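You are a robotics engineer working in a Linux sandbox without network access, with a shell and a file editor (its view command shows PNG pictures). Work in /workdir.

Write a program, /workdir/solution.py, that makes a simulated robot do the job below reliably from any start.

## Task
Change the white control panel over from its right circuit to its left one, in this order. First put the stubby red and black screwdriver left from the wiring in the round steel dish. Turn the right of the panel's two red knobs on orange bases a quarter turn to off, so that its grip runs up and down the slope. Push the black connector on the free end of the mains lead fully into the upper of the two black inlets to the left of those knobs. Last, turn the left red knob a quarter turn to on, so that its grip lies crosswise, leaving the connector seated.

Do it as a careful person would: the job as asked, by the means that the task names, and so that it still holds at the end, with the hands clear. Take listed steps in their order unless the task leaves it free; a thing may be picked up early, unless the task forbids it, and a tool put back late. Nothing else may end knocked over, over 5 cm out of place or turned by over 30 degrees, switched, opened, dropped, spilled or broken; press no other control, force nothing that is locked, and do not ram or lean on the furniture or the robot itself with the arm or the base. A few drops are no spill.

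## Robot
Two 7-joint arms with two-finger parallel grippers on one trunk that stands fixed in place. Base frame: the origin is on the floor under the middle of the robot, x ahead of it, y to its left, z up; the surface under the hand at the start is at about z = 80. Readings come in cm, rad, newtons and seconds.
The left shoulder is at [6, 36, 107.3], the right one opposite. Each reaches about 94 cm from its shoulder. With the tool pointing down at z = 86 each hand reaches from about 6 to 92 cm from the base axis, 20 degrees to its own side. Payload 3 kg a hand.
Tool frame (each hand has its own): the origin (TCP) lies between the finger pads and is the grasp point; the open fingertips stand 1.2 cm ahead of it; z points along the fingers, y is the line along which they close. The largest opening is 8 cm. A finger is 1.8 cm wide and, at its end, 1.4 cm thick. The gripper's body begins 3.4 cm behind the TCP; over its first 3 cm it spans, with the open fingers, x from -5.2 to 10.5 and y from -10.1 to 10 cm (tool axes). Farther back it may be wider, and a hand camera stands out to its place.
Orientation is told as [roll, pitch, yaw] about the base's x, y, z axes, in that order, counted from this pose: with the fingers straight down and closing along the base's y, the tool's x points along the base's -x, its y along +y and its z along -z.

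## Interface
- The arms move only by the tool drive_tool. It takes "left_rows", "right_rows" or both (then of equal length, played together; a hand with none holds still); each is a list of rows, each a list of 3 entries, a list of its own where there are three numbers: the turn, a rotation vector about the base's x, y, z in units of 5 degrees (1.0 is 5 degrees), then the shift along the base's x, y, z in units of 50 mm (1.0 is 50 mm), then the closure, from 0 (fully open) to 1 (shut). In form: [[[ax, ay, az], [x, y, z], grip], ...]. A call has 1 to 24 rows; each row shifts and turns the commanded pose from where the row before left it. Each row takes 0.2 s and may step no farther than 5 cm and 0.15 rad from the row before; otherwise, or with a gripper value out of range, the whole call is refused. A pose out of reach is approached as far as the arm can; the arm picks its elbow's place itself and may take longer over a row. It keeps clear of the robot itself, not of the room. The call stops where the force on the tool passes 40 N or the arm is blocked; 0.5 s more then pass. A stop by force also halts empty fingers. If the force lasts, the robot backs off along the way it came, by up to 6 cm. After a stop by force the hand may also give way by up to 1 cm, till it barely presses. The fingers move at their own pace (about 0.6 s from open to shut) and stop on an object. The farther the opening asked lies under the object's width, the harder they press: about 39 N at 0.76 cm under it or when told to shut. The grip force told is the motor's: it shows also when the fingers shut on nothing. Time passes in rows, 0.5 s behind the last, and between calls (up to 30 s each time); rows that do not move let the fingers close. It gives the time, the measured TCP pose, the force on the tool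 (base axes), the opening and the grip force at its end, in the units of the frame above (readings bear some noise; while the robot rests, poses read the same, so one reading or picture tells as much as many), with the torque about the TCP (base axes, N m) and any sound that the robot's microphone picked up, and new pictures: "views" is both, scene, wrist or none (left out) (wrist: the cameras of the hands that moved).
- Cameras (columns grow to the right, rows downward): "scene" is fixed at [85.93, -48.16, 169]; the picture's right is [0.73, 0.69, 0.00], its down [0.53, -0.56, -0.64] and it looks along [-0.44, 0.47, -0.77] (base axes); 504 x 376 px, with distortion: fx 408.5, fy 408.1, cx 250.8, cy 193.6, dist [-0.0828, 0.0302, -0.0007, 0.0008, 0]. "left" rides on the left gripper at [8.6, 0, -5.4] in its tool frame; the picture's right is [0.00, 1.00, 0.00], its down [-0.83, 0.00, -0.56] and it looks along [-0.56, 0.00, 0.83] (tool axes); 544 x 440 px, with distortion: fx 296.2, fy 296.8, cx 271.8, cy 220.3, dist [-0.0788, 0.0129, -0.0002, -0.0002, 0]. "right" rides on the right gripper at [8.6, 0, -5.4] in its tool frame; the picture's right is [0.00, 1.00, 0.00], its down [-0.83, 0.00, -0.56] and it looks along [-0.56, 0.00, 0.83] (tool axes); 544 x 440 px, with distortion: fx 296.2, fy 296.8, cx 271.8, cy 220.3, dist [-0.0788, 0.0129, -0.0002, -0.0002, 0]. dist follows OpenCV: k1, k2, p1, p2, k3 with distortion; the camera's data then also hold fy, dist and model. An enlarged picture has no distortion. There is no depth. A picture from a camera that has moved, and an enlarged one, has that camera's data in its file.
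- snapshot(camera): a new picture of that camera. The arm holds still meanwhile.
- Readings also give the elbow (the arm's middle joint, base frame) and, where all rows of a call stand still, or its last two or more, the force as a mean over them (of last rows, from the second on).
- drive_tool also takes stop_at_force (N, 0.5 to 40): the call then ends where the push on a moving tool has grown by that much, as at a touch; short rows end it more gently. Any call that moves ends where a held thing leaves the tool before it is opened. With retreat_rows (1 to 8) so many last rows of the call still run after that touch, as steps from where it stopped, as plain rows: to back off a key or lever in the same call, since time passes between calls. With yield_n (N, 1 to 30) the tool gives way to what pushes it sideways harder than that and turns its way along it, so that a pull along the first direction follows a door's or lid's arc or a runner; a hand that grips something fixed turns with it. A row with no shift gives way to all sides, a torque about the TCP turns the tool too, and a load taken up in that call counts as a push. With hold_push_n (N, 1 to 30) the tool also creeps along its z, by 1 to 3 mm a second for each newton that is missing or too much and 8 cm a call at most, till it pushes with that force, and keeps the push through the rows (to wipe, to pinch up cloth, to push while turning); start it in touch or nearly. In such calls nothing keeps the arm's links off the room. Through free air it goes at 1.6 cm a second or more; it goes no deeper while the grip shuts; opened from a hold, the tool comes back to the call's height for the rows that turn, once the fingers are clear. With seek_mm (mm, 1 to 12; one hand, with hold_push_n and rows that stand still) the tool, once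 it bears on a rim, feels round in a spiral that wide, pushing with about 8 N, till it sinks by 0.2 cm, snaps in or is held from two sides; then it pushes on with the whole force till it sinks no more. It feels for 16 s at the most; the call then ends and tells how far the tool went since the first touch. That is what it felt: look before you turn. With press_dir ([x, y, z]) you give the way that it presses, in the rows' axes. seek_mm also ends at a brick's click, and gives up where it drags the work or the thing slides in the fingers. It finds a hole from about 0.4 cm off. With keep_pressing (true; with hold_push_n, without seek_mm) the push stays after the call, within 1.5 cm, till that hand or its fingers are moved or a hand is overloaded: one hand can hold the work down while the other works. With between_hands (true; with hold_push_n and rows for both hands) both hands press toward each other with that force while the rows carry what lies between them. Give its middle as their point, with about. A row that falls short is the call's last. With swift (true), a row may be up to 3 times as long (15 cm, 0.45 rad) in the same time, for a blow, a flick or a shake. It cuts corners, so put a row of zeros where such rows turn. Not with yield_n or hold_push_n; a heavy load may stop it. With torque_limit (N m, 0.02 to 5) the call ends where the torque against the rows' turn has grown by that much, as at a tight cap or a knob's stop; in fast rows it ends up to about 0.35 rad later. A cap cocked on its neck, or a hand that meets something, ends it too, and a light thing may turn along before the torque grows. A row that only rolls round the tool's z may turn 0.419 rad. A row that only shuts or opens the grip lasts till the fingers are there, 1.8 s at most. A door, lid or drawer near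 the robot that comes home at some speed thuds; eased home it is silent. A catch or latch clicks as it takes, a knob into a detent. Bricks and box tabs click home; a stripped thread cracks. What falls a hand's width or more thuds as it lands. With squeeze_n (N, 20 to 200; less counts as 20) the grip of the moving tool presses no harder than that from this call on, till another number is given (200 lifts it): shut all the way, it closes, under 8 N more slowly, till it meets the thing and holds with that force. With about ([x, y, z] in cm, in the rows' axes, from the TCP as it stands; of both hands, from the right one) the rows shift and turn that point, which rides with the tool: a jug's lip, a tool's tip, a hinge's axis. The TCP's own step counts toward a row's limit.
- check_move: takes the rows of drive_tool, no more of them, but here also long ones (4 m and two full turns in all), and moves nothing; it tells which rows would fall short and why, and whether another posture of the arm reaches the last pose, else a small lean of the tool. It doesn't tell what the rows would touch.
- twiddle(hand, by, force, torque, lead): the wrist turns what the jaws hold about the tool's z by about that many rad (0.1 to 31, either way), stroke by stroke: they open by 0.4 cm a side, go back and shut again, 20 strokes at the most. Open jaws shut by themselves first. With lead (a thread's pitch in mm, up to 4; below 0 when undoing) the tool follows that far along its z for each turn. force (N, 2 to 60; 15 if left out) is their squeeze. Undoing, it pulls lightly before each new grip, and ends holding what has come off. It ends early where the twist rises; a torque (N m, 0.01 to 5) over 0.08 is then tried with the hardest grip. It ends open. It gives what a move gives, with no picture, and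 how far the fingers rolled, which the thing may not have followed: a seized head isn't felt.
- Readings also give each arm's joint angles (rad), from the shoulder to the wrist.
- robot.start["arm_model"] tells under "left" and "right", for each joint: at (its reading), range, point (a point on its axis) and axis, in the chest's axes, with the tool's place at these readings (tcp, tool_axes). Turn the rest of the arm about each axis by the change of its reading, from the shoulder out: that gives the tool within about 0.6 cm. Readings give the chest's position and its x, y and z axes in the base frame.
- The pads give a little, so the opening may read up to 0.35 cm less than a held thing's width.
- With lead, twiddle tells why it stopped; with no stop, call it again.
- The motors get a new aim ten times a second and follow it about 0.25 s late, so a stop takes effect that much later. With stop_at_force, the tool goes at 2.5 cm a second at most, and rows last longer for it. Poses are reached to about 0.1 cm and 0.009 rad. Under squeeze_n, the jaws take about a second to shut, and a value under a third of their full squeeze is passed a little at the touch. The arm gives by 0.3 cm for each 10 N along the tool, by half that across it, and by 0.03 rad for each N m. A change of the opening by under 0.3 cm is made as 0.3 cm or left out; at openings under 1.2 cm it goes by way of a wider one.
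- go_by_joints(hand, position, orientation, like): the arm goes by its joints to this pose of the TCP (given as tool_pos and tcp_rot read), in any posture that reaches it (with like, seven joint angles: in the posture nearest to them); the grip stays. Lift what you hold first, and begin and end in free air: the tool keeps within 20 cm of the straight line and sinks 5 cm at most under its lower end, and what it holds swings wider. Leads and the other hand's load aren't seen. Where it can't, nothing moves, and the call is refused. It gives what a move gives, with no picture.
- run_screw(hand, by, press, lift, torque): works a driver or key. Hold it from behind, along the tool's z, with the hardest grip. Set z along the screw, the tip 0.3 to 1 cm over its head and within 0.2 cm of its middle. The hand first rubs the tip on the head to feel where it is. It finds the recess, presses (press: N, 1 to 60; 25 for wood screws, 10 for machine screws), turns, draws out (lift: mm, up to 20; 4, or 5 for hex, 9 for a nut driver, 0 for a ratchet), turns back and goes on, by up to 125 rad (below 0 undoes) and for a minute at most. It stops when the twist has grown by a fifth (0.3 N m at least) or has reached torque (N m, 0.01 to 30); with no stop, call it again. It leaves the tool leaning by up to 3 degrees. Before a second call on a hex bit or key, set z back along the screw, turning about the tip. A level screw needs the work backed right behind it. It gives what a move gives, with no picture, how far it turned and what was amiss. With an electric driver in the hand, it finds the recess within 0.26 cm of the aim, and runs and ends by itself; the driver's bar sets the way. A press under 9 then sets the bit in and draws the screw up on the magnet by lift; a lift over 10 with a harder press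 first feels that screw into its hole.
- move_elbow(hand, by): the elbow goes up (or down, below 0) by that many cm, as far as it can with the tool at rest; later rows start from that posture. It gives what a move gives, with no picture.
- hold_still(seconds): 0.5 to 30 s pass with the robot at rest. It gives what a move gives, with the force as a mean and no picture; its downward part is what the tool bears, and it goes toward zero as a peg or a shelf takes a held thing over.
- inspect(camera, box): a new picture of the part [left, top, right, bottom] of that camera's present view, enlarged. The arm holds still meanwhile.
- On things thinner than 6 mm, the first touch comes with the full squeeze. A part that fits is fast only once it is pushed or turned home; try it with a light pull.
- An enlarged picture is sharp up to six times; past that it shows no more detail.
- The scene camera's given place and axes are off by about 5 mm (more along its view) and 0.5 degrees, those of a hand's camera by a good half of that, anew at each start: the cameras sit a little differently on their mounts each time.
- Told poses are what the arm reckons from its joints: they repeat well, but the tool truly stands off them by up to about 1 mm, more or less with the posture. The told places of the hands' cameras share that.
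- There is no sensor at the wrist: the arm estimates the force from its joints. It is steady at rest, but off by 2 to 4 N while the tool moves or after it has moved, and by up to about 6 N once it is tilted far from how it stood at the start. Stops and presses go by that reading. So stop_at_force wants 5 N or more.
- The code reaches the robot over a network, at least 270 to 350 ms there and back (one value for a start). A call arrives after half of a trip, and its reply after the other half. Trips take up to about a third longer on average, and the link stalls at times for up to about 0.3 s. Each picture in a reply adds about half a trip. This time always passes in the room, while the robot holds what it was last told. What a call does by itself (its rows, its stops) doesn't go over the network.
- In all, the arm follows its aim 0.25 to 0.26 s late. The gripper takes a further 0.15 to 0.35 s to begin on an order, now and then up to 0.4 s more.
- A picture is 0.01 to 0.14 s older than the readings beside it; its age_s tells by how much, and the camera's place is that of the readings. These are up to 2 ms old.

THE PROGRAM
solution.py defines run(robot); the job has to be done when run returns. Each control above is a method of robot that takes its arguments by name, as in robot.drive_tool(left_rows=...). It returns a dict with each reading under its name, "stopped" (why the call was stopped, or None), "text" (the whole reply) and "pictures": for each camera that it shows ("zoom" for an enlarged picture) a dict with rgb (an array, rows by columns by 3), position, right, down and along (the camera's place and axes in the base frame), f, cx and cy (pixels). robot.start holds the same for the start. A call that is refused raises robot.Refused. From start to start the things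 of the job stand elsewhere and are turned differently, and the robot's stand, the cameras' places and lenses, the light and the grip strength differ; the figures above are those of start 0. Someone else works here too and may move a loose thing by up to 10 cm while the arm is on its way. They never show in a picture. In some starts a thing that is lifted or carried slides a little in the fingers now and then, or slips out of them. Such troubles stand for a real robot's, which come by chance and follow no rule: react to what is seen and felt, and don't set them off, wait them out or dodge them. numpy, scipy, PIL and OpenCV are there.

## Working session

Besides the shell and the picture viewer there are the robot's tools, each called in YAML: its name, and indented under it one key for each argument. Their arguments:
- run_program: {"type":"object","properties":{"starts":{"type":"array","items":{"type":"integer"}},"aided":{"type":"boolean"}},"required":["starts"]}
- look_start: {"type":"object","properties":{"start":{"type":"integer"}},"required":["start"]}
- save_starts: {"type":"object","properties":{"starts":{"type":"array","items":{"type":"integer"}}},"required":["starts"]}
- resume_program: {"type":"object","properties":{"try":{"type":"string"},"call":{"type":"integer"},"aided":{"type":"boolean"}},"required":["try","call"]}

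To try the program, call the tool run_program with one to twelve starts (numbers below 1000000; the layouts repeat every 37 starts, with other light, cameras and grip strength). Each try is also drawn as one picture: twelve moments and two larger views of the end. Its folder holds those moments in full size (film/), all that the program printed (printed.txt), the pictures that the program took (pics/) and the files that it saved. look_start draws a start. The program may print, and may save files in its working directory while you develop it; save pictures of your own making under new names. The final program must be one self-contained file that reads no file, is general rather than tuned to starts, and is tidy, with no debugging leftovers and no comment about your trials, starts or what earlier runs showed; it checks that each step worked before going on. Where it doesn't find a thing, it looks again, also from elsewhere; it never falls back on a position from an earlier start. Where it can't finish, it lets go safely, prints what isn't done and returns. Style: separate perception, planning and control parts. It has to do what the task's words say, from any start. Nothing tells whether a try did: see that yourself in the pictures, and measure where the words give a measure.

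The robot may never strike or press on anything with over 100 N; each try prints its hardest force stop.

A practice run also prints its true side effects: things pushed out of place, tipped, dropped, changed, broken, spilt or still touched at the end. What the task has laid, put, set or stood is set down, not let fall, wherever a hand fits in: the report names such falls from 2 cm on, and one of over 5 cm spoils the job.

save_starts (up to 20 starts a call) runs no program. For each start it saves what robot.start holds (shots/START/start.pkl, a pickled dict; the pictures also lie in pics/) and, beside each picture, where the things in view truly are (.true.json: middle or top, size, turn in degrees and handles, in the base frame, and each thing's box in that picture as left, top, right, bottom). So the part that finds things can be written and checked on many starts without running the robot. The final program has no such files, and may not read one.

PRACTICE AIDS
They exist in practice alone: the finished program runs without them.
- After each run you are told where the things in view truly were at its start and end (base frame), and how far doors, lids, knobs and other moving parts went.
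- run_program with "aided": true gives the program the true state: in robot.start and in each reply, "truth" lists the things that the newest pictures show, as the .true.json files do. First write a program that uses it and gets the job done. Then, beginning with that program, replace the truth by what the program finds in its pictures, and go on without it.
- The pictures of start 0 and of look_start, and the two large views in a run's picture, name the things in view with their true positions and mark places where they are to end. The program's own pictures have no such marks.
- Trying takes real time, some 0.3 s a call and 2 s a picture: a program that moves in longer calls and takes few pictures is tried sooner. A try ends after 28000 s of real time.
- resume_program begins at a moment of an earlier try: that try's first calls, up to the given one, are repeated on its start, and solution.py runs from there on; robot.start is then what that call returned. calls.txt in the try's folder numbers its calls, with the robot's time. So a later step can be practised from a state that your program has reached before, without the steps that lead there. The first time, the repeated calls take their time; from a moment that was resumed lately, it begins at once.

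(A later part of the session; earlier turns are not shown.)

```bash
cd /workdir && cat src/a_geometry.py src/b_models.py src/c_vision.py
```

```text
"""Changes the control panel over from its right circuit to its left one.

Lengths are in cm and angles in degrees, joint angles excepted. A pose is a 4 x 4 matrix, in the base frame
unless it is said otherwise. The parts are: geometry, models, perception, planning, control and the job.
"""
import itertools
from collections import namedtuple
from contextlib import suppress
from functools import cached_property

import cv2
import numpy as np
from scipy.ndimage import gaussian_filter1d, map_coordinates
from scipy.signal import fftconvolve
from scipy.spatial.transform import Rotation

HANDS = ("left", "right")
SIDE = {"left": 1, "right": -1}
OTHER = {"left": "right", "right": "left"}


class Setback(Exception):
    """A step did not come off; it may be tried again."""


# ---------------------------------------------------------------------------------------------------------------
# Geometry
# ---------------------------------------------------------------------------------------------------------------

X, Y, Z = np.eye(3)


def unit(vector):
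    vector = np.asarray(vector, float)
    return vector / np.linalg.norm(vector, axis=-1, keepdims=True)


def make_pose(position, axes=np.eye(3)):
    """The pose, or the stack of poses, with this origin and these axes as columns."""
    position, axes = np.asarray(position, float), np.asarray(axes, float)
    pose = np.zeros(np.broadcast_shapes(position.shape[:-1], axes.shape[:-2]) + (4, 4))
    pose[..., :3, :3], pose[..., :3, 3], pose[..., 3, 3] = axes, position, 1.0
    return pose


def shift(x=0.0, y=0.0, z=0.0):
    return make_pose(np.stack(np.broadcast_arrays(x, y, z), axis=-1))


def turn(axis, degrees):
    vectors = np.multiply.outer(np.radians(degrees), axis)
    return make_pose(np.zeros(3), Rotation.from_rotvec(vectors).as_matrix())


def nudge(steps):
    """The pose, or poses, of a shift (first three numbers) and a rotation vector in degrees (last three)."""
    steps = np.asarray(steps, float)
    return make_pose(steps[..., :3], Rotation.from_rotvec(steps[..., 3:], degrees=True).as_matrix())


def facing(position, z, y):
    """The pose whose z axis is z and whose y axis is as near to y as that allows."""
    z = unit(z)
    x = unit(np.cross(y, z))
    return make_pose(position, np.column_stack([x, np.cross(z, x), z]))


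def origin(pose):
    return pose[..., :3, 3]


def inverse(pose):
    return np.linalg.inv(pose)


def apply(pose, points):
    """Points (M x 3) moved by one pose (M x 3) or by a stack of poses (... x M x 3)."""
    return np.asarray(points) @ np.swapaxes(pose[..., :3, :3], -1, -2) + pose[..., None, :3, 3]


def rotation_between(start, end):
    """The rotation vector (rad, base axes) that takes the axes of start to those of end."""
    change = end[..., :3, :3] @ np.swapaxes(start[..., :3, :3], -1, -2)
    return Rotation.from_matrix(change.reshape(-1, 3, 3)).as_rotvec().reshape(change.shape[:-1])


def gap(first, second):
    """The distance and the angle between two poses."""
    return (np.linalg.norm(origin(first) - origin(second), axis=-1),
            np.degrees(np.linalg.norm(rotation_between(first, second), axis=-1)))


def blend(start, end, share):
    """The pose that share of the way along the straight move from start to end."""
    axes = Rotation.from_rotvec(share * rotation_between(start, end)).as_matrix() @ start[..., :3, :3]
    return make_pose(origin(start) + share * (origin(end) - origin(start)), axes)


def grid(*values):
    return np.array(list(itertools.product(*values)), float)


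def circle(radius, count=32):
    angles = np.linspace(0, 2 * np.pi, count, endpoint=False)
    return radius * np.column_stack([np.cos(angles), np.sin(angles)])


def prism(section, *stations):
    """The corners of a section in y and z, repeated at each of the given x."""
    return np.array([(x, y, z) for x in stations for y, z in section], float)


def cone(*stations):
    """The corners of a solid of revolution about x, from pairs of x and radius."""
    return np.vstack([prism(circle(radius, 16), x) for x, radius in stations])

# ---------------------------------------------------------------------------------------------------------------
# Models. A model maps a tone to the convex solids (given by their corners) that show it. Marks are groups of
# points at which a tone is expected; they serve for the first, rough search.
# ---------------------------------------------------------------------------------------------------------------

TABLE = 80.0
FULL_OPENING = 8.0
CAMERA = facing((8.6, 0, -5.4), z=(-0.563, 0, 0.8264), y=(-0.8264, 0, -0.563))


def mirrored(*corners):
    """A section that is symmetric about both of its axes, from its corners in one quadrant."""
    return np.array([(a * y, b * z) for y, z in corners for a in (1, -1) for b in (1, -1)])


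def both_fingers(solids, opening):
    """Solids of one finger, with y counted from its pad's face, placed on both sides of the tool frame."""
    return [(corners + (0, opening / 2, 0)) * (1, side, 1) for corners in solids for side in (1, -1)]


def pad_model(opening):
    """The black finger pads as the hand's own camera sees them, in that camera's frame."""
    profile = ((0.9, -0.6), (0.9, 0.87), (0.44, 1.2))
    near_side = np.array([(x, y, z) for x, z in profile for y in (0, 0.9)])
    face = np.array([(sign * x, 0, z) for x, z in profile for sign in (1, -1)])
    heel = grid((-0.9, 0.9), (0, 0.83), (-0.6,))
    return {"dark": [apply(inverse(CAMERA), solid) for solid in both_fingers([near_side, face, heel], opening)]}


def finger_solids(opening):
    tip = grid((-0.9, 0.9), (0, 1.45), (-0.6, 1.1))
    shank = np.vstack([grid((-0.9, 0.9), (0.8, 1.5), (-0.6,)), grid((-1.1, 1.1), (1.0, 3.0), (-3.7, -2.4))])
    return both_fingers([tip, shank], opening)


HAND_SOLIDS = [grid((-2.1, 2.1), (-10.1, 10.1), (-10.7, -3.7)), grid((-5.2, -2), (-1.6, 1.6), (-8.4, -4.8)),
               grid((2, 11), (-1.3, 1.3), (-9.4, -5.1)), grid((-4.4, 4.4), (-4.4, 4.4), (-25, -10.7))]

# The panel's frame is level, with x away from the operator and its origin in the mouth of the upper inlet.
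# The frames on its face have x into the panel, y to the left and z up the slope.
FACE = turn(Y, 46)
MOUTH_HEIGHT = TABLE + 20.35
KNOBS = {"left": FACE @ shift(0, -9.37, -1.77), "right": FACE @ shift(0, -17.63, -1.77)}
KNOB_OFF, KNOB_ON = 0.0, 90.0
BAR_TOP = -3.3
SEAT = FACE @ shift(-1.65)
PLUG_TRAVEL = 1.6
FLANGE = mirrored((2.49, 0.31), (1.38, 1.21))
KNOB_BASE = mirrored((3.24, 3.09), (3.09, 3.24))
PANEL = {
    "dark": [apply(FACE @ shift(z=z), prism(FLANGE, 0, 0.2)) for z in (0, -4)],
    "warm": [apply(knob, solid) for knob in KNOBS.values()
             for solid in (prism(KNOB_BASE, -0.4, -1.09), prism(circle(3.2), -1.09, -2.82))],
    "red": [apply(knob, prism(circle(2.92), -2.95)) for knob in KNOBS.values()],
    "cold": [apply(FACE, prism(grid((4.75, 11.73), (-12.68, -5.71)), 0.2))],
}
PANEL_MARKS = [*(("red", apply(knob, prism(circle(1.6, 6), -2.95))) for knob in KNOBS.values()),
               *(("red or orange", apply(knob, prism(mirrored((2.8, 2.8)), -1.09))) for knob in KNOBS.values()),
               ("black", apply(FACE, prism(grid((-1, 1), (0, -4)), 0))),
               ("pale", apply(FACE, prism(grid((4, 6), (-2, 0)), 0.2)))]

# The screwdriver's x runs toward its tip, which hangs a little as it lies.
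SCREWDRIVER_HEIGHT = TABLE + 1.65
HANDLE, HANDLE_WIDTH = shift(-2.7), 3.35
SCREWDRIVER = {"vivid": [cone((-4.7, 0.5), (-4.45, 1.2), (-3.9, 1.72), (-2.0, 1.68), (-0.6, 1.22)),
                         cone((-0.6, 1.22), (0.1, 1.35), (0.5, 1.0))],
               "dark": [cone((3.2, 0.26), (4.3, 0.26), (4.65, 0.08)) - 0.4 * Z]}
SCREWDRIVER_MARKS = [("red", grid((-0.1,), (-0.7, 0, 0.7), (1.1,))),
                     ("black", grid((-3.1, -2.3, -1.5), (-0.9, 0, 0.9), (1.5,))),
                     ("red", np.vstack([grid((-0.1,), (0,), (1.2,)), grid((-4.1,), (-0.8, 0, 0.8), (1.5,))])),
                     ("black", np.vstack([grid((-2.4,), (-0.4, 0.4), (1.5,)), grid((3.4, 4.1), (0,), (-0.3,))])),
                     ("not black", np.vstack([grid((-3.5, -2, -0.5), (-3, 3), (0,)), grid((3,), (-1.2, 1.2), (0,))]))]

# The dish's origin is on the table under its middle.
DISH_RADIUS, DISH_DEPTH, FLOOR_RADIUS, DISH_FLOOR = 7.42, 4.35, 6.3, 1.38

# The connector's x runs toward its nose and its z toward the nose's chamfered side; its origin is in its body.
BODY_WIDTH, BODY_HEIGHT, NOSE_WIDTH, NOSE_HEIGHT, NOSE_TIP = 2.74, 1.95, 2.28, 1.5, 3.25
BODY = np.vstack([prism(mirrored((1.37, 0.82), (1.22, 0.97)), -1.27, 1.4), prism(mirrored((1.22, 0.82)), -1.42, 1.55)])
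NOSE = prism([(side * y, z) for side in (1, -1) for y, z in ((1.14, -0.75), (1.14, 0.37), (0.76, 0.75))], 1.55, NOSE_TIP)
BOOT = cone((-1.42, 0.77), (-3.25, 0.48))
CONNECTOR = {"dark": [BODY, NOSE, BOOT]}
CONNECTOR_CORNERS = np.vstack(CONNECTOR["dark"])
PLUGGED_CONNECTOR = {"dark": [BODY, BOOT]}
CONNECTOR_MARKS = [("black", grid((-1, 0, 1), (-0.7, 0, 0.7), (0,))),
                   ("black", grid((2, 2.7), (-0.5, 0.5), (0,))),
                   ("black", grid((-2, -2.7, -3.4), (0,), (0,))),
                   ("not black", np.vstack([grid((-1, 1, 3), (-2.6, 2.6), (0,)), grid((-3.4,), (-1.5, 1.5), (0,)),
                                            grid((4.6,), (-1, 1), (0,))]))]

# The three slots in the nose's face show which way up the connector is.
SLOTTED_CONNECTOR = {**CONNECTOR, "hollow": [prism(mirrored((0.175, 0.275)) + middle, NOSE_TIP)
                                             for middle in ((-0.7, -0.21), (0.7, -0.21), (0, 0.23))]}
# ---------------------------------------------------------------------------------------------------------------
# Perception: pictures and model fitting
# ---------------------------------------------------------------------------------------------------------------

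Outline = namedtuple("Outline", "points normals tones")
Fit = namedtuple("Fit", "pose support edges")


def ramp(values, low, high):
    return np.clip((values - low) / (high - low), 0.0, 1.0)


class View:
    """A picture, the pose of its camera (x right, y down, z along) and the solids that may hide things in it."""

    def __init__(self, picture, camera, obstacles=()):
        self.picture, self.camera, self.obstacles = picture, camera, obstacles
        self.rgb = np.asarray(picture["rgb"], np.float32)
        self.shape = self.rgb.shape[:2]
        self.focal = np.array([picture["f"], picture.get("fy", picture["f"])])
        self.centre = np.array([picture["cx"], picture["cy"]])
        self.distortion = np.array(picture.get("dist", np.zeros(5)), float)

    def without(self, solids):
        """The same view, with the parts that these solids cover left out."""
        return View(self.picture, self.camera, [*self.obstacles, *solids])

    def project(self, points):
        """The pixels of base-frame points; those outside the lens's field land far off the picture."""
        local = (points - origin(self.camera)) @ self.camera[:3, :3]
        x, y = np.moveaxis(np.clip(local[..., :2] / np.maximum(local[..., 2:], 1e-3), -20, 20), -1, 0)
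        k1, k2, p1, p2, k3 = self.distortion
        r2 = np.minimum(x * x + y * y, 2.5)
        radial = 1 + r2 * (k1 + r2 * (k2 + r2 * k3))
        bent = np.stack([x * radial + 2 * p1 * x * y + p2 * (r2 + 2 * x * x),
                         y * radial + 2 * p2 * x * y + p1 * (r2 + 2 * y * y)], axis=-1)
        return bent * self.focal + self.centre

    def on_level(self, pixels, height):
        """Where the rays through these pixels meet a level plane; rays that miss it are left out."""
        flat = ((np.asarray(pixels, float) - self.centre) / self.focal).reshape(-1, 1, 2)
        flat = cv2.undistortPoints(flat, np.eye(3), self.distortion).reshape(-1, 2)
        rays = np.column_stack([flat, np.ones(len(flat))]) @ self.camera[:3, :3].T
        rays = rays[rays[:, 2] < -0.1]
        return origin(self.camera) + rays * (height - self.camera[2, 3]) / rays[:, 2:]

    def pixels_per_cm(self, point):
        return self.focal[0] / np.linalg.norm(point - origin(self.camera))

    def cover(self, solids):
        """The mask of convex solids, each given by its corners in the base frame."""
        mask = np.zeros(self.shape, np.uint8)
        for corners in solids:
            ahead = corners[(corners - origin(self.camera)) @ self.camera[:3, 2] > 0.5]
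            if len(ahead) >= 3:
                cv2.fillConvexPoly(mask, cv2.convexHull(np.round(self.project(ahead)).astype(np.int32)), 1)
        return mask

    @cached_property
    def clear(self):
        """The mask of what no obstacle hides."""
        return 1 - cv2.dilate(self.cover(self.obstacles), np.ones((5, 5), np.uint8))

    @cached_property
    def tones(self):
        """Maps of how dark and how coloured each pixel is, free of the camera's exposure and colour cast."""
        rgb = cv2.GaussianBlur(self.rgb, (0, 0), 0.7)
        samples = rgb[::3, ::3].reshape(-1, 3)
        weakest = samples.min(axis=1)
        rgb = rgb / (np.median(samples[weakest >= np.percentile(weakest, 70)], axis=0) + 1.0)
        red, green, blue = np.moveaxis(rgb, -1, 0)
        redness = (red - green) / (red + green + 0.1)
        yellowness = ramp((green - blue) / (green + blue + 0.1), 0.15, 0.35)
        warmth = (red - blue) / (red + blue + 0.1)
        black = (1 - ramp(rgb.max(axis=-1), 0.4, 0.62)) * self.clear
        return {"dark": 1 - rgb.max(axis=-1),
                "hollow": -0.4 * np.log(rgb.max(axis=-1) + 0.08),
                "vivid": 1 - rgb.min(axis=-1),
                "warm": warmth,
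                "cold": -2 * warmth * ramp(blue, 0.4, 0.7),
                "red": ramp(redness, 0.12, 0.3) * (1 - yellowness),
                "red or orange": ramp(warmth, 0.2, 0.4),
                "pale": ramp(rgb.min(axis=-1), 0.35, 0.55),
                "black": black,
                "not black": 1 - black}

    def read(self, image, pixels):
        """The image's values at the nearest pixels; zero off the picture."""
        columns, rows = np.moveaxis(np.round(pixels).astype(int), -1, 0)
        inside = (columns >= 0) & (columns < self.shape[1]) & (rows >= 0) & (rows < self.shape[0])
        return image[np.where(inside, rows, 0), np.where(inside, columns, 0)] * inside

    def outline(self, model, pose, spacing=4.0):
        """The visible outline of a model: points in the model's frame, outward picture normals and tones."""
        points, normals, tones = [], [], []
        for tone, solids in model.items():
            union = self.cover([apply(pose, corners) for corners in solids])
            for corners in solids:
                pixels = self.project(apply(pose, corners))
                ring = cv2.convexHull(pixels.astype(np.float32), returnPoints=False).ravel()
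                ring = np.append(ring, ring[0])
                sides = np.diff(pixels[ring], axis=0)
                way = np.append(0, np.cumsum(np.linalg.norm(sides, axis=1)))
                stops = np.arange(spacing / 2, min(way[-1], 4000), spacing)
                along = unit(sides[np.searchsorted(way, stops) - 1])
                rim = np.column_stack([np.interp(stops, way, values) for values in corners[ring].T])
                outward = along[:, ::-1] * (1, -1)
                beyond = self.project(apply(pose, rim)) + 2.5 * outward
                seen = (self.read(self.clear, beyond) > 0) & (self.read(union, beyond) == 0)
                points.append(rim[seen])
                normals.append(outward[seen])
                tones += [tone] * seen.sum()
        return Outline(np.vstack(points), np.vstack(normals), np.array(tones))

    def edges(self, outline, pixels, reach):
        """How far out along each normal the outline's tone falls off, and how sharply it does."""
        offsets = np.arange(-reach - 3, reach + 3.1, 0.5)
        probes = pixels[:, None] + offsets[:, None] * outline.normals[:, None]
        profiles = np.zeros(probes.shape[:2])
        for tone in set(outline.tones):
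            rows = outline.tones == tone
            profiles[rows] = map_coordinates(self.tones[tone], probes[rows].T[::-1], order=1, mode="nearest").T
        falls = -gaussian_filter1d(profiles, 2.0, axis=1, order=1) * 2 * self.read(self.clear, probes)
        peaks = (falls[:, 1:-1] >= falls[:, :-2]) & (falls[:, 1:-1] > falls[:, 2:])
        nearness = np.exp(-0.5 * (offsets[1:-1] / reach) ** 2) * (np.abs(offsets[1:-1]) <= reach)
        merit = falls[:, 1:-1] * peaks * nearness
        best, rows = merit.argmax(axis=1) + 1, np.arange(len(pixels))
        before, peak, after = (falls[rows, best + step] for step in (-1, 0, 1))
        fraction = np.clip(0.5 * (before - after) / np.minimum(before - 2 * peak + after, -1e-9), -1, 1)
        return offsets[best] + 0.5 * fraction, peak * (merit.max(axis=1) > 0)


def fit_outline(views, model, pose, spread, reach, slack=0.03):
    """Moves a model until its outline lies on the edges in the views.

    spread tells how far the pose may be off along and about each of the model's axes; edges are sought within
    reach (cm) at first. slack (cm) is how well the model matches the thing. The support is the share of the
    visible outline that ends up on an edge.
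    """
    spread, steps, start = np.asarray(spread, float), np.zeros(6), pose
    support = edges = 0
    for narrowing in (1.0, 1.0, 0.7, 0.5, 0.35, 0.25, 0.15, 0.1):
        slopes, misses, weights, hits = [np.diag(1 / spread)], [-steps / spread], [np.ones(6)], [[]]
        for view in views:
            outline = view.outline(model, pose)
            if not len(outline.points):
                continue
            scale = view.pixels_per_cm(apply(pose, outline.points).mean(axis=0))
            window = np.ceil(np.clip(max(reach * narrowing, 3 * slack) * scale, 3, 40))
            pixels = view.project(apply(pose, outline.points))
            offsets, sharpness = view.edges(outline, pixels, window)
            moved = view.project(apply(start @ nudge(steps + 0.01 * np.eye(6)), outline.points))
            noise = max(0.7, slack * scale)
            slopes.append(np.einsum("kmi,mi->mk", moved - pixels, outline.normals) / 0.01 / noise)
            misses.append(offsets / noise)
            weights.append(0.2 * ramp(sharpness, 0.01, 0.05) / (1 + (offsets / max(noise, window / 3)) ** 2) ** 2)
            hits.append((sharpness > 0.015) & (np.abs(offsets) < 2 * noise))
        slope, miss, weight, hit = (np.concatenate(part) for part in (slopes, misses, weights, hits))
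        steps = steps + np.linalg.solve(slope.T * weight @ slope, slope.T * weight @ miss)
        pose, support, edges = start @ nudge(steps), hit.sum() / max(len(hit), 1), len(hit)
    return Fit(pose, support, edges)


def contrast(view, model, pose, poses, band):
    """How far the tones just inside the outline exceed those just outside it (1 at most), at each of the poses.

    The outline is the one seen at pose, so the poses should be turned much like it.
    """
    outline = view.outline(model, pose, spacing=6.0)
    if not len(outline.points):
        return np.zeros(len(poses))
    pixels = view.project(apply(poses, outline.points))
    step = band * view.pixels_per_cm(apply(pose, outline.points).mean(axis=0)) * outline.normals
    total = np.zeros(len(poses))
    for tone in set(outline.tones):
        rows = outline.tones == tone
        inner, outer = pixels[:, rows] - step[rows], pixels[:, rows] + step[rows]
        excess = view.read(view.tones[tone], inner) - view.read(view.tones[tone], outer)
        total += (np.clip(excess / 0.3, -1, 1) * view.read(view.clear, inner) * view.read(view.clear, outer)).sum(axis=1)
    return total / len(outline.points)


def fit_near(view, model, pose, spread, slack=0.03):
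    """Fits a model that may be off by twice the spread: first roughly, over a grid, then by its outline."""
    coarse = np.asarray(spread) > (0.2, 0.2, 0.2, 2, 2, 2)
    guesses = pose @ nudge(grid(*(np.linspace(-2, 2, 9) if wide else (0,) for wide in coarse)) * spread)
    guess = guesses[contrast(view, model, pose, guesses, 0.25).argmax()]
    return max((fit_outline([view], model, start, spread, 0.4, slack) for start in (guess, pose)),
               key=lambda fit: fit.support)


def leaders(poses, scores, count):
    """The best few poses that differ clearly from each other."""
    poses, chosen = poses[np.argsort(-scores)[:3000]], []
    while len(poses) and len(chosen) < count:
        chosen.append(poses[0])
        distance, angle = gap(poses, poses[0])
        poses = poses[(distance > 2) | (angle > 15)]
    return chosen


def scan(view, marks, height, headings, least, region):
    """The likeliest level poses of a thing at that height; its first mark tells where to try it."""
    tone, points = marks[0]
    anchor = points.mean(axis=0)
    rows, columns = np.nonzero(view.tones[tone] > 0.6)
    if not len(rows):
        return []
    spots = view.on_level(np.column_stack([columns, rows]), height + anchor[2])
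    spots = np.unique(np.round(spots[region(spots), :2] / 0.5), axis=0) * 0.5
    spots = shift(*spots.T, height + anchor[2])
    around = view.project(apply(spots, np.column_stack([circle(4.5, 12), np.zeros(12)])))
    spots = spots[(view.read(view.tones[tone], around) > 0.6).mean(axis=1) < 0.4]
    poses = (spots[:, None] @ turn(Z, headings) @ shift(*-anchor)).reshape(-1, 4, 4)
    scores = np.ones(len(poses))
    for tone, points in marks:
        scores = scores * view.read(view.tones[tone], view.project(apply(poses, points))).mean(axis=1)
        poses, scores = poses[scores > least], scores[scores > least]
    return leaders(poses, scores, 8)


def best_fit(fits, least_support, least_edges=15):
    """The pose of the best supported fit, or None where none is good enough."""
    fits = [fit for fit in fits if fit.support >= least_support and fit.edges >= least_edges]
    return max(fits, key=lambda fit: fit.support).pose if fits else None
```

```bash
cd /workdir && cat src/d_finders.py src/e_planning.py
```

```text
# ---------------------------------------------------------------------------------------------------------------
# Perception: the things of the job. Each function returns None where it does not see its thing.
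# ---------------------------------------------------------------------------------------------------------------

ALL_HEADINGS = np.arange(0, 360, 10)


def within(pose, radius):
    """A region: tells which points lie no farther than that from the pose, seen from above."""
    return lambda points: np.linalg.norm(points[:, :2] - origin(pose)[:2], axis=1) < radius


def before(panel):
    """The region of the table between the robot and the panel."""
    return lambda points: (points[:, 0] > 15) & (apply(inverse(panel), points)[:, 0] < -12)


def find_mount(pictures):
    """The true pose of a hand's camera in the tool frame, from the pads of the fully open fingers."""
    views, model, level = [View(picture, np.eye(4)) for picture in pictures], pad_model(FULL_OPENING), np.eye(4)
    offsets = np.arange(-0.8, 0.81, 0.1)
    guesses = make_pose(grid(offsets, offsets, offsets[::2]))
    guess = guesses[sum(contrast(view, model, level, guesses, 0.12) for view in views).argmax()]
    pads = best_fit([fit_outline(views, model, guess, [0.3] * 6, 0.2)], 0.55)
    return None if pads is None else CAMERA @ inverse(pads)


def find_panel(view, expected=()):
    """The panel, wherever it is in the view or near one of the expected poses."""
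    guesses = scan(view, PANEL_MARKS, MOUTH_HEIGHT, np.arange(-45, 46, 5), 0.05, within(shift(60, 0), 70))[:3]
    for pose in expected:
        near = pose @ nudge(grid(*[np.arange(-4, 4.1, 0.25)] * 2, (0,), (0,), (0,), (0,)))
        guesses += [pose, near[contrast(view, PANEL, pose, near, 0.25).argmax()]]
    spread = (1, 1, 0.4, 0.05, 0.05, 3)
    return best_fit([fit_outline([view], PANEL, guess, spread, 0.8) for guess in guesses], 0.6, 60)


def refine_panel(view, panel):
    return best_fit([fit_outline([view], PANEL, panel, (0.2, 0.2, 0.2, 0.05, 0.05, 0.3), 0.25)], 0.55, 60)


def knob_angle(view, knob):
    """How far a knob's grip is turned clockwise from running up the slope, by the run of its edges."""
    steps = np.arange(-2.2, 2.21, 0.05)
    y, z = np.meshgrid(steps, steps, indexing="ij")
    pixels = view.project(apply(knob, np.stack([np.full(y.shape, BAR_TOP), y, z], axis=-1)))
    inside = (np.hypot(y, z) < 1.5) & (view.read(view.clear, pixels) > 0)
    patch = cv2.GaussianBlur(cv2.remap(view.rgb, pixels.astype(np.float32), None, cv2.INTER_LINEAR), (0, 0), 1.5)
    across, along = np.gradient(np.sqrt(patch.sum(axis=-1)))
    doubled = ((across + 1j * along)[inside]) ** 2
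    if inside.sum() < 1500 or abs(doubled.sum()) < 0.6 * np.abs(doubled).sum():
        return None
    return (np.degrees(np.angle(doubled.sum())) / 2 + 45) % 180 - 45


def find_screwdriver(view, region):
    guesses = scan(view, SCREWDRIVER_MARKS, SCREWDRIVER_HEIGHT, ALL_HEADINGS, 0.05, region)
    spread = (0.5, 0.5, 0.15, 0.1, 2, 8)
    return best_fit([fit_near(view, SCREWDRIVER, guess, spread, 0.1) for guess in guesses], 0.7)


def ring_scores(view, spots, cell, radius):
    """How sharply a level ring of edges stands out around each spot of a grid; zero where too little of it shows."""
    pixels = view.project(spots)
    image = map_coordinates(view.tones["hollow"], np.moveaxis(pixels, -1, 0)[::-1], order=1, mode="nearest")
    clear = cv2.erode(view.read(view.clear, pixels), np.ones((5, 5), np.uint8)).astype(float)
    along_x, along_y = np.gradient(cv2.GaussianBlur(image, (0, 0), 0.6))
    slopes = (along_x + 1j * along_y) * clear
    span = np.arange(-45, 46) * cell
    around = span[:, None] + 1j * span
    narrow, wide = (np.exp(-0.5 * ((np.abs(around) - radius) / width) ** 2) for width in (0.15, 0.7))
    ring = (narrow / narrow.sum() - wide / wide.sum()) * np.exp(-2j * np.angle(around))
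    scores = fftconvolve(slopes ** 2 / (np.abs(slopes) ** 2 + 0.025 ** 2), ring, "same").real
    shown = fftconvolve(clear, narrow / narrow.sum(), "same")
    return np.maximum(scores, 0) / np.maximum(shown, 0.6) * (shown > 0.55)


def find_dish(view, region):
    """The dish, from the rings of its rim and of its floor's edge."""
    cell, size = 0.2, 451
    span = (np.arange(size) - size // 2) * cell
    spots = origin(view.camera) * (1, 1, 0) + grid(span, span, (TABLE,))
    rim, floor = (ring_scores(view, (spots + height * Z).reshape(size, size, 3), cell, radius) for radius, height in
                  ((DISH_RADIUS, DISH_DEPTH), (FLOOR_RADIUS, DISH_FLOOR)))
    scores = np.sqrt(rim * floor).ravel() * region(spots)
    return make_pose(spots[scores.argmax()]) if scores.max() > 0.14 else None


def screwdriver_is_in(view, dish):
    """Whether the screwdriver's red parts show inside the dish's rim."""
    steps = np.arange(-DISH_RADIUS, DISH_RADIUS, 0.1)
    points = grid(steps, steps, (DISH_DEPTH,))
    points = points[np.hypot(points[:, 0], points[:, 1]) < DISH_RADIUS - 0.3]
    return 0.01 * (view.read(view.tones["red"], view.project(apply(dish, points))) > 0.8).sum() > 0.7


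def lying_ways(level):
    """The four poses in which the connector can lie at a level pose's place and heading."""
    x, y = level[:2, 3]
    return [shift(x, y, TABLE + (BODY_WIDTH if roll % 180 else BODY_HEIGHT) / 2) @ make_pose((0, 0, 0), level[:3, :3])
            @ turn(X, roll) for roll in (0, 90, 180, 270)]


def find_connector(view, region):
    """The connector's place and heading on the table, as a level pose."""
    guesses = scan(view, CONNECTOR_MARKS, TABLE + 1.1, ALL_HEADINGS, 0.5, region)
    return best_fit([fit_near(view, CONNECTOR, guess, (0.5, 0.5, 0.2, 1, 1, 6)) for guess in guesses], 0.7)


def find_lying_connector(view, level):
    """The connector's whole pose near a level one, from a close view of its nose."""
    spreads = [(0.5, 0.5, 0.15, 1, 1.5, 5), (0.5, 0.15, 0.5, 1, 5, 1.5)] * 2
    return best_fit([fit_near(view, SLOTTED_CONNECTOR, way, spread) for way, spread in zip(lying_ways(level), spreads)], 0.6)


def find_held_connector(view, expected, tool):
    """The connector's pose between the pads of a tool, in which it may have slid or pivoted."""
    if abs(tool[:3, 1] @ expected[:3, 1]) > 0.7:
        spread = (0.5, 0.15, 0.5, 1, 10, 1)
    else:
        spread = (0.5, 0.5, 0.15, 1, 1, 10)
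    return best_fit([fit_near(view, CONNECTOR, expected, spread)], 0.6)


def find_plugged_connector(view, panel):
    """The connector's pose in the upper inlet, however far in it is."""
    view = view.without([apply(panel, flange) for flange in PANEL["dark"]])
    guesses = panel @ SEAT @ shift(-np.arange(0, PLUG_TRAVEL, 0.4))
    spread = (0.4, 0.05, 0.05, 0.5, 2, 1)
    return best_fit([fit_outline([view], PLUGGED_CONNECTOR, guess, spread, 0.3) for guess in guesses], 0.55)


FINDERS = {"screwdriver": find_screwdriver, "dish": find_dish, "connector": find_connector}


# ---------------------------------------------------------------------------------------------------------------
# Planning: kinematics and clearance. A path is a list of tool poses, joined by straight moves.
# ---------------------------------------------------------------------------------------------------------------

Route = namedtuple("Route", "hand path postures merit")

DOWN = turn(Y, 180)
HAND_BALLS = np.array([(0, 0, -7, 4.6), (0, 7.5, -7, 3.8), (0, -7.5, -7, 3.8), (9, 0, -6.8, 2.5), (0, 0, -14, 5)])
FINGER_BALLS = np.array([(0, 3.5, -1, 2.5), (0, -3.5, -1, 2.5)])
ARM_BALL = 7.0
PANEL_FRONT, CONTROLS_PROUD = -16.0, 3.0


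class Arm:
    """The kinematics of one arm. Postures come in stacks, with seven joint angles in each row."""

    def __init__(self, start, hand):
        model = start["arm_model"][hand]
        chest = make_pose(start["chest position"], np.transpose(start["chest axes"]))
        self.measured = np.array(model["at"])
        self.points = apply(chest, model["point"])
        self.axes = unit(np.array(model["axis"]) @ chest[:3, :3].T)
        self.tool = chest @ facing(model["tcp"], z=model["tool_axes"][2], y=model["tool_axes"][1])
        low, high = np.transpose(model["range"])
        # The planner keeps the elbow high and bent, where the robot's own choice of posture will keep it too.
        self.low = np.maximum(low, (-1.9, -4, -1.3, 0.5, -4, -4, -4))
        self.high = np.minimum(high, (1.9, 4, 1.3, 4, 4, 4, 4))

    def chain(self, postures):
        """The tool's poses, a point on each joint's axis and those axes."""
        frames, points, axes = np.eye(4), [], []
        for point, axis, angles in zip(self.points, self.axes, np.degrees(postures - self.measured).T):
            frames = frames @ (make_pose(point) @ turn(axis, angles) @ make_pose(-point))
            points.append(frames[:, :3, :3] @ point + origin(frames))
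            axes.append(frames[:, :3, :3] @ axis)
        return frames @ self.tool, np.stack(points, axis=1), np.stack(axes, axis=1)

    def solve(self, goals, postures, rounds, centring):
        """Postures that reach the goals, found from the given ones, and whether each of them does."""
        for remaining in range(rounds, 0, -1):
            tools, points, axes = self.chain(postures)
            error = np.hstack([(origin(goals) - origin(tools)) / 30, rotation_between(tools, goals)])
            size = np.linalg.norm(error, axis=1, keepdims=True)
            jacobian = np.concatenate([np.cross(axes, origin(tools)[:, None] - points) / 30, axes], axis=2)
            off_centre = (2 * postures - self.low - self.high) / (self.high - self.low)
            drift = -centring * off_centre ** 5 * (remaining > 3)
            wanted = error * 0.4 / np.maximum(size, 0.4) - np.einsum("nji,nj->ni", jacobian, drift)
            pull = np.linalg.solve(np.swapaxes(jacobian, 1, 2) @ jacobian + 2e-3 * np.eye(6), wanted[..., None])
            postures = np.clip(postures + drift + (jacobian @ pull)[..., 0], self.low, self.high)
        return postures, size[:, 0] < 0.01

    def margin(self, postures):
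        return np.minimum(postures - self.low, self.high - postures).min(axis=1)

    def balls(self, postures, on_tool=HAND_BALLS):
        """The middles and radii of balls that stand for the hand, the wrist and the forearm."""
        tools, points, _ = self.chain(postures)
        elbow, wrist = points[:, 3], points[:, 5]
        links = [points[:, 6], apply(tools, [(0, 0, -26)])[:, 0],
                 *(wrist + share * (elbow - wrist) for share in (0, 0.25, 0.5, 0.75, 1))]
        return (np.concatenate([apply(tools, on_tool[:, :3]), np.stack(links, axis=1)], axis=1),
                np.append(on_tool[:, 3], np.full(len(links), ARM_BALL)))


def between(first, second):
    """The least distance between two sets of balls, for each posture."""
    (middles, radii), (others, other_radii) = first, second
    distances = np.linalg.norm(middles[:, :, None] - others[:, None], axis=-1) - radii[:, None] - other_radii
    return distances.min(axis=(1, 2))


class Planner:
    """Finds the postures in which an arm can follow a path, clear of the table, the panel and the other arm."""

    def __init__(self, start):
        self.arms = {hand: Arm(start, hand) for hand in HANDS}
        self.panel = None
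        self.failed = []
        self.rest_pose = {hand: shift(34, SIDE[hand] * 57, TABLE + 44) @ DOWN for hand in HANDS}
        self.rest = {hand: arm.solve(self.rest_pose[hand][None], arm.measured[None], 40, 0.3)[0][0]
                     for hand, arm in self.arms.items()}

    def room(self, balls):
        """The least distance of the balls from the table and from the panel's slope, for each posture."""
        middles, radii = balls
        distances = middles[..., 2] - TABLE
        if self.panel is not None:
            to_front = PANEL_FRONT - apply(inverse(self.panel), middles)[..., 0]
            to_slope = -CONTROLS_PROUD - apply(inverse(self.panel @ FACE), middles)[..., 0]
            distances = np.minimum(distances, np.maximum(to_front, to_slope))
        return (distances - radii).min(axis=1)

    def swing_clearance(self, hand, postures, goal):
        """The least clearance of the hand's arm as it goes by its joints from its present posture to the goal."""
        on_tool, other = np.vstack([HAND_BALLS, FINGER_BALLS]), OTHER[hand]
        balls = self.arms[hand].balls(np.linspace(postures[hand], goal, 25), on_tool)
        return min(self.room(balls).min(), between(balls, self.arms[other].balls(postures[other][None], on_tool)).min())

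    def routes(self, hand, paths, posture):
        """The best route along each path for the arm that is now in that posture.

        The merit is -inf where the arm cannot follow the path, and lower for routes like those that have failed.
        """
        arm, paths = self.arms[hand], np.array(paths)
        wrists = grid((-1.5, 0, 1.5), (1.2,), (-2.8, -0.8, 1.2))
        seeds = [posture, *((*self.rest[hand][:4], *wrist) for wrist in wrists)]
        stations = np.swapaxes(np.repeat(paths, len(seeds), axis=0), 0, 1)
        postures, able = arm.solve(stations[0], np.tile(seeds, (len(paths), 1)), 40, 0.3)
        margin, room, passed = arm.margin(postures), self.room(arm.balls(postures)), [postures]
        resting = self.arms[OTHER[hand]].balls(self.rest[OTHER[hand]][None])
        for start, end in itertools.pairwise(stations):
            distance, angle = gap(start, end)
            for share in np.linspace(0, 1, int(max(distance.max() / 8, angle.max() / 20)) + 2)[1:]:
                postures, reached = arm.solve(blend(start, end, share), postures, 6, 0.05)
                balls = arm.balls(postures)
                able &= reached & (between(balls, resting) > 3)
                margin, room = np.minimum(margin, arm.margin(postures)), np.minimum(room, self.room(balls))
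            passed.append(postures)
        merits = np.minimum(margin, 0.6) + 0.05 * np.minimum(room, 3) - 0.02 * np.abs(passed[0] - posture).sum(axis=1)
        for failed in self.failed:
            merits -= 0.2 * (failed.hand == hand) * (np.abs(passed[0] - failed.postures[0]).max(axis=1) < 0.3)
        merits = np.where(able & (margin > 0.03) & (room > -1), merits, -np.inf)
        rows = merits.reshape(len(paths), -1).argmax(axis=1) + len(seeds) * np.arange(len(paths))
        return [Route(hand, path, np.array(passed)[:, row], merits[row]) for path, row in zip(paths, rows)]

    def apart(self, waiting, coming):
        """The least distance from an arm at its route's end to the other arm as it comes in for a hand-over."""
        return between(self.arms[waiting.hand].balls(waiting.postures[-1:]),
                       self.arms[coming.hand].balls(coming.postures[:3])).min()


def best_route(routes, purpose):
    route = max(routes, key=lambda route: route.merit)
    if route.merit == -np.inf:
        raise Setback(f"no arm can {purpose}")
    return route
```

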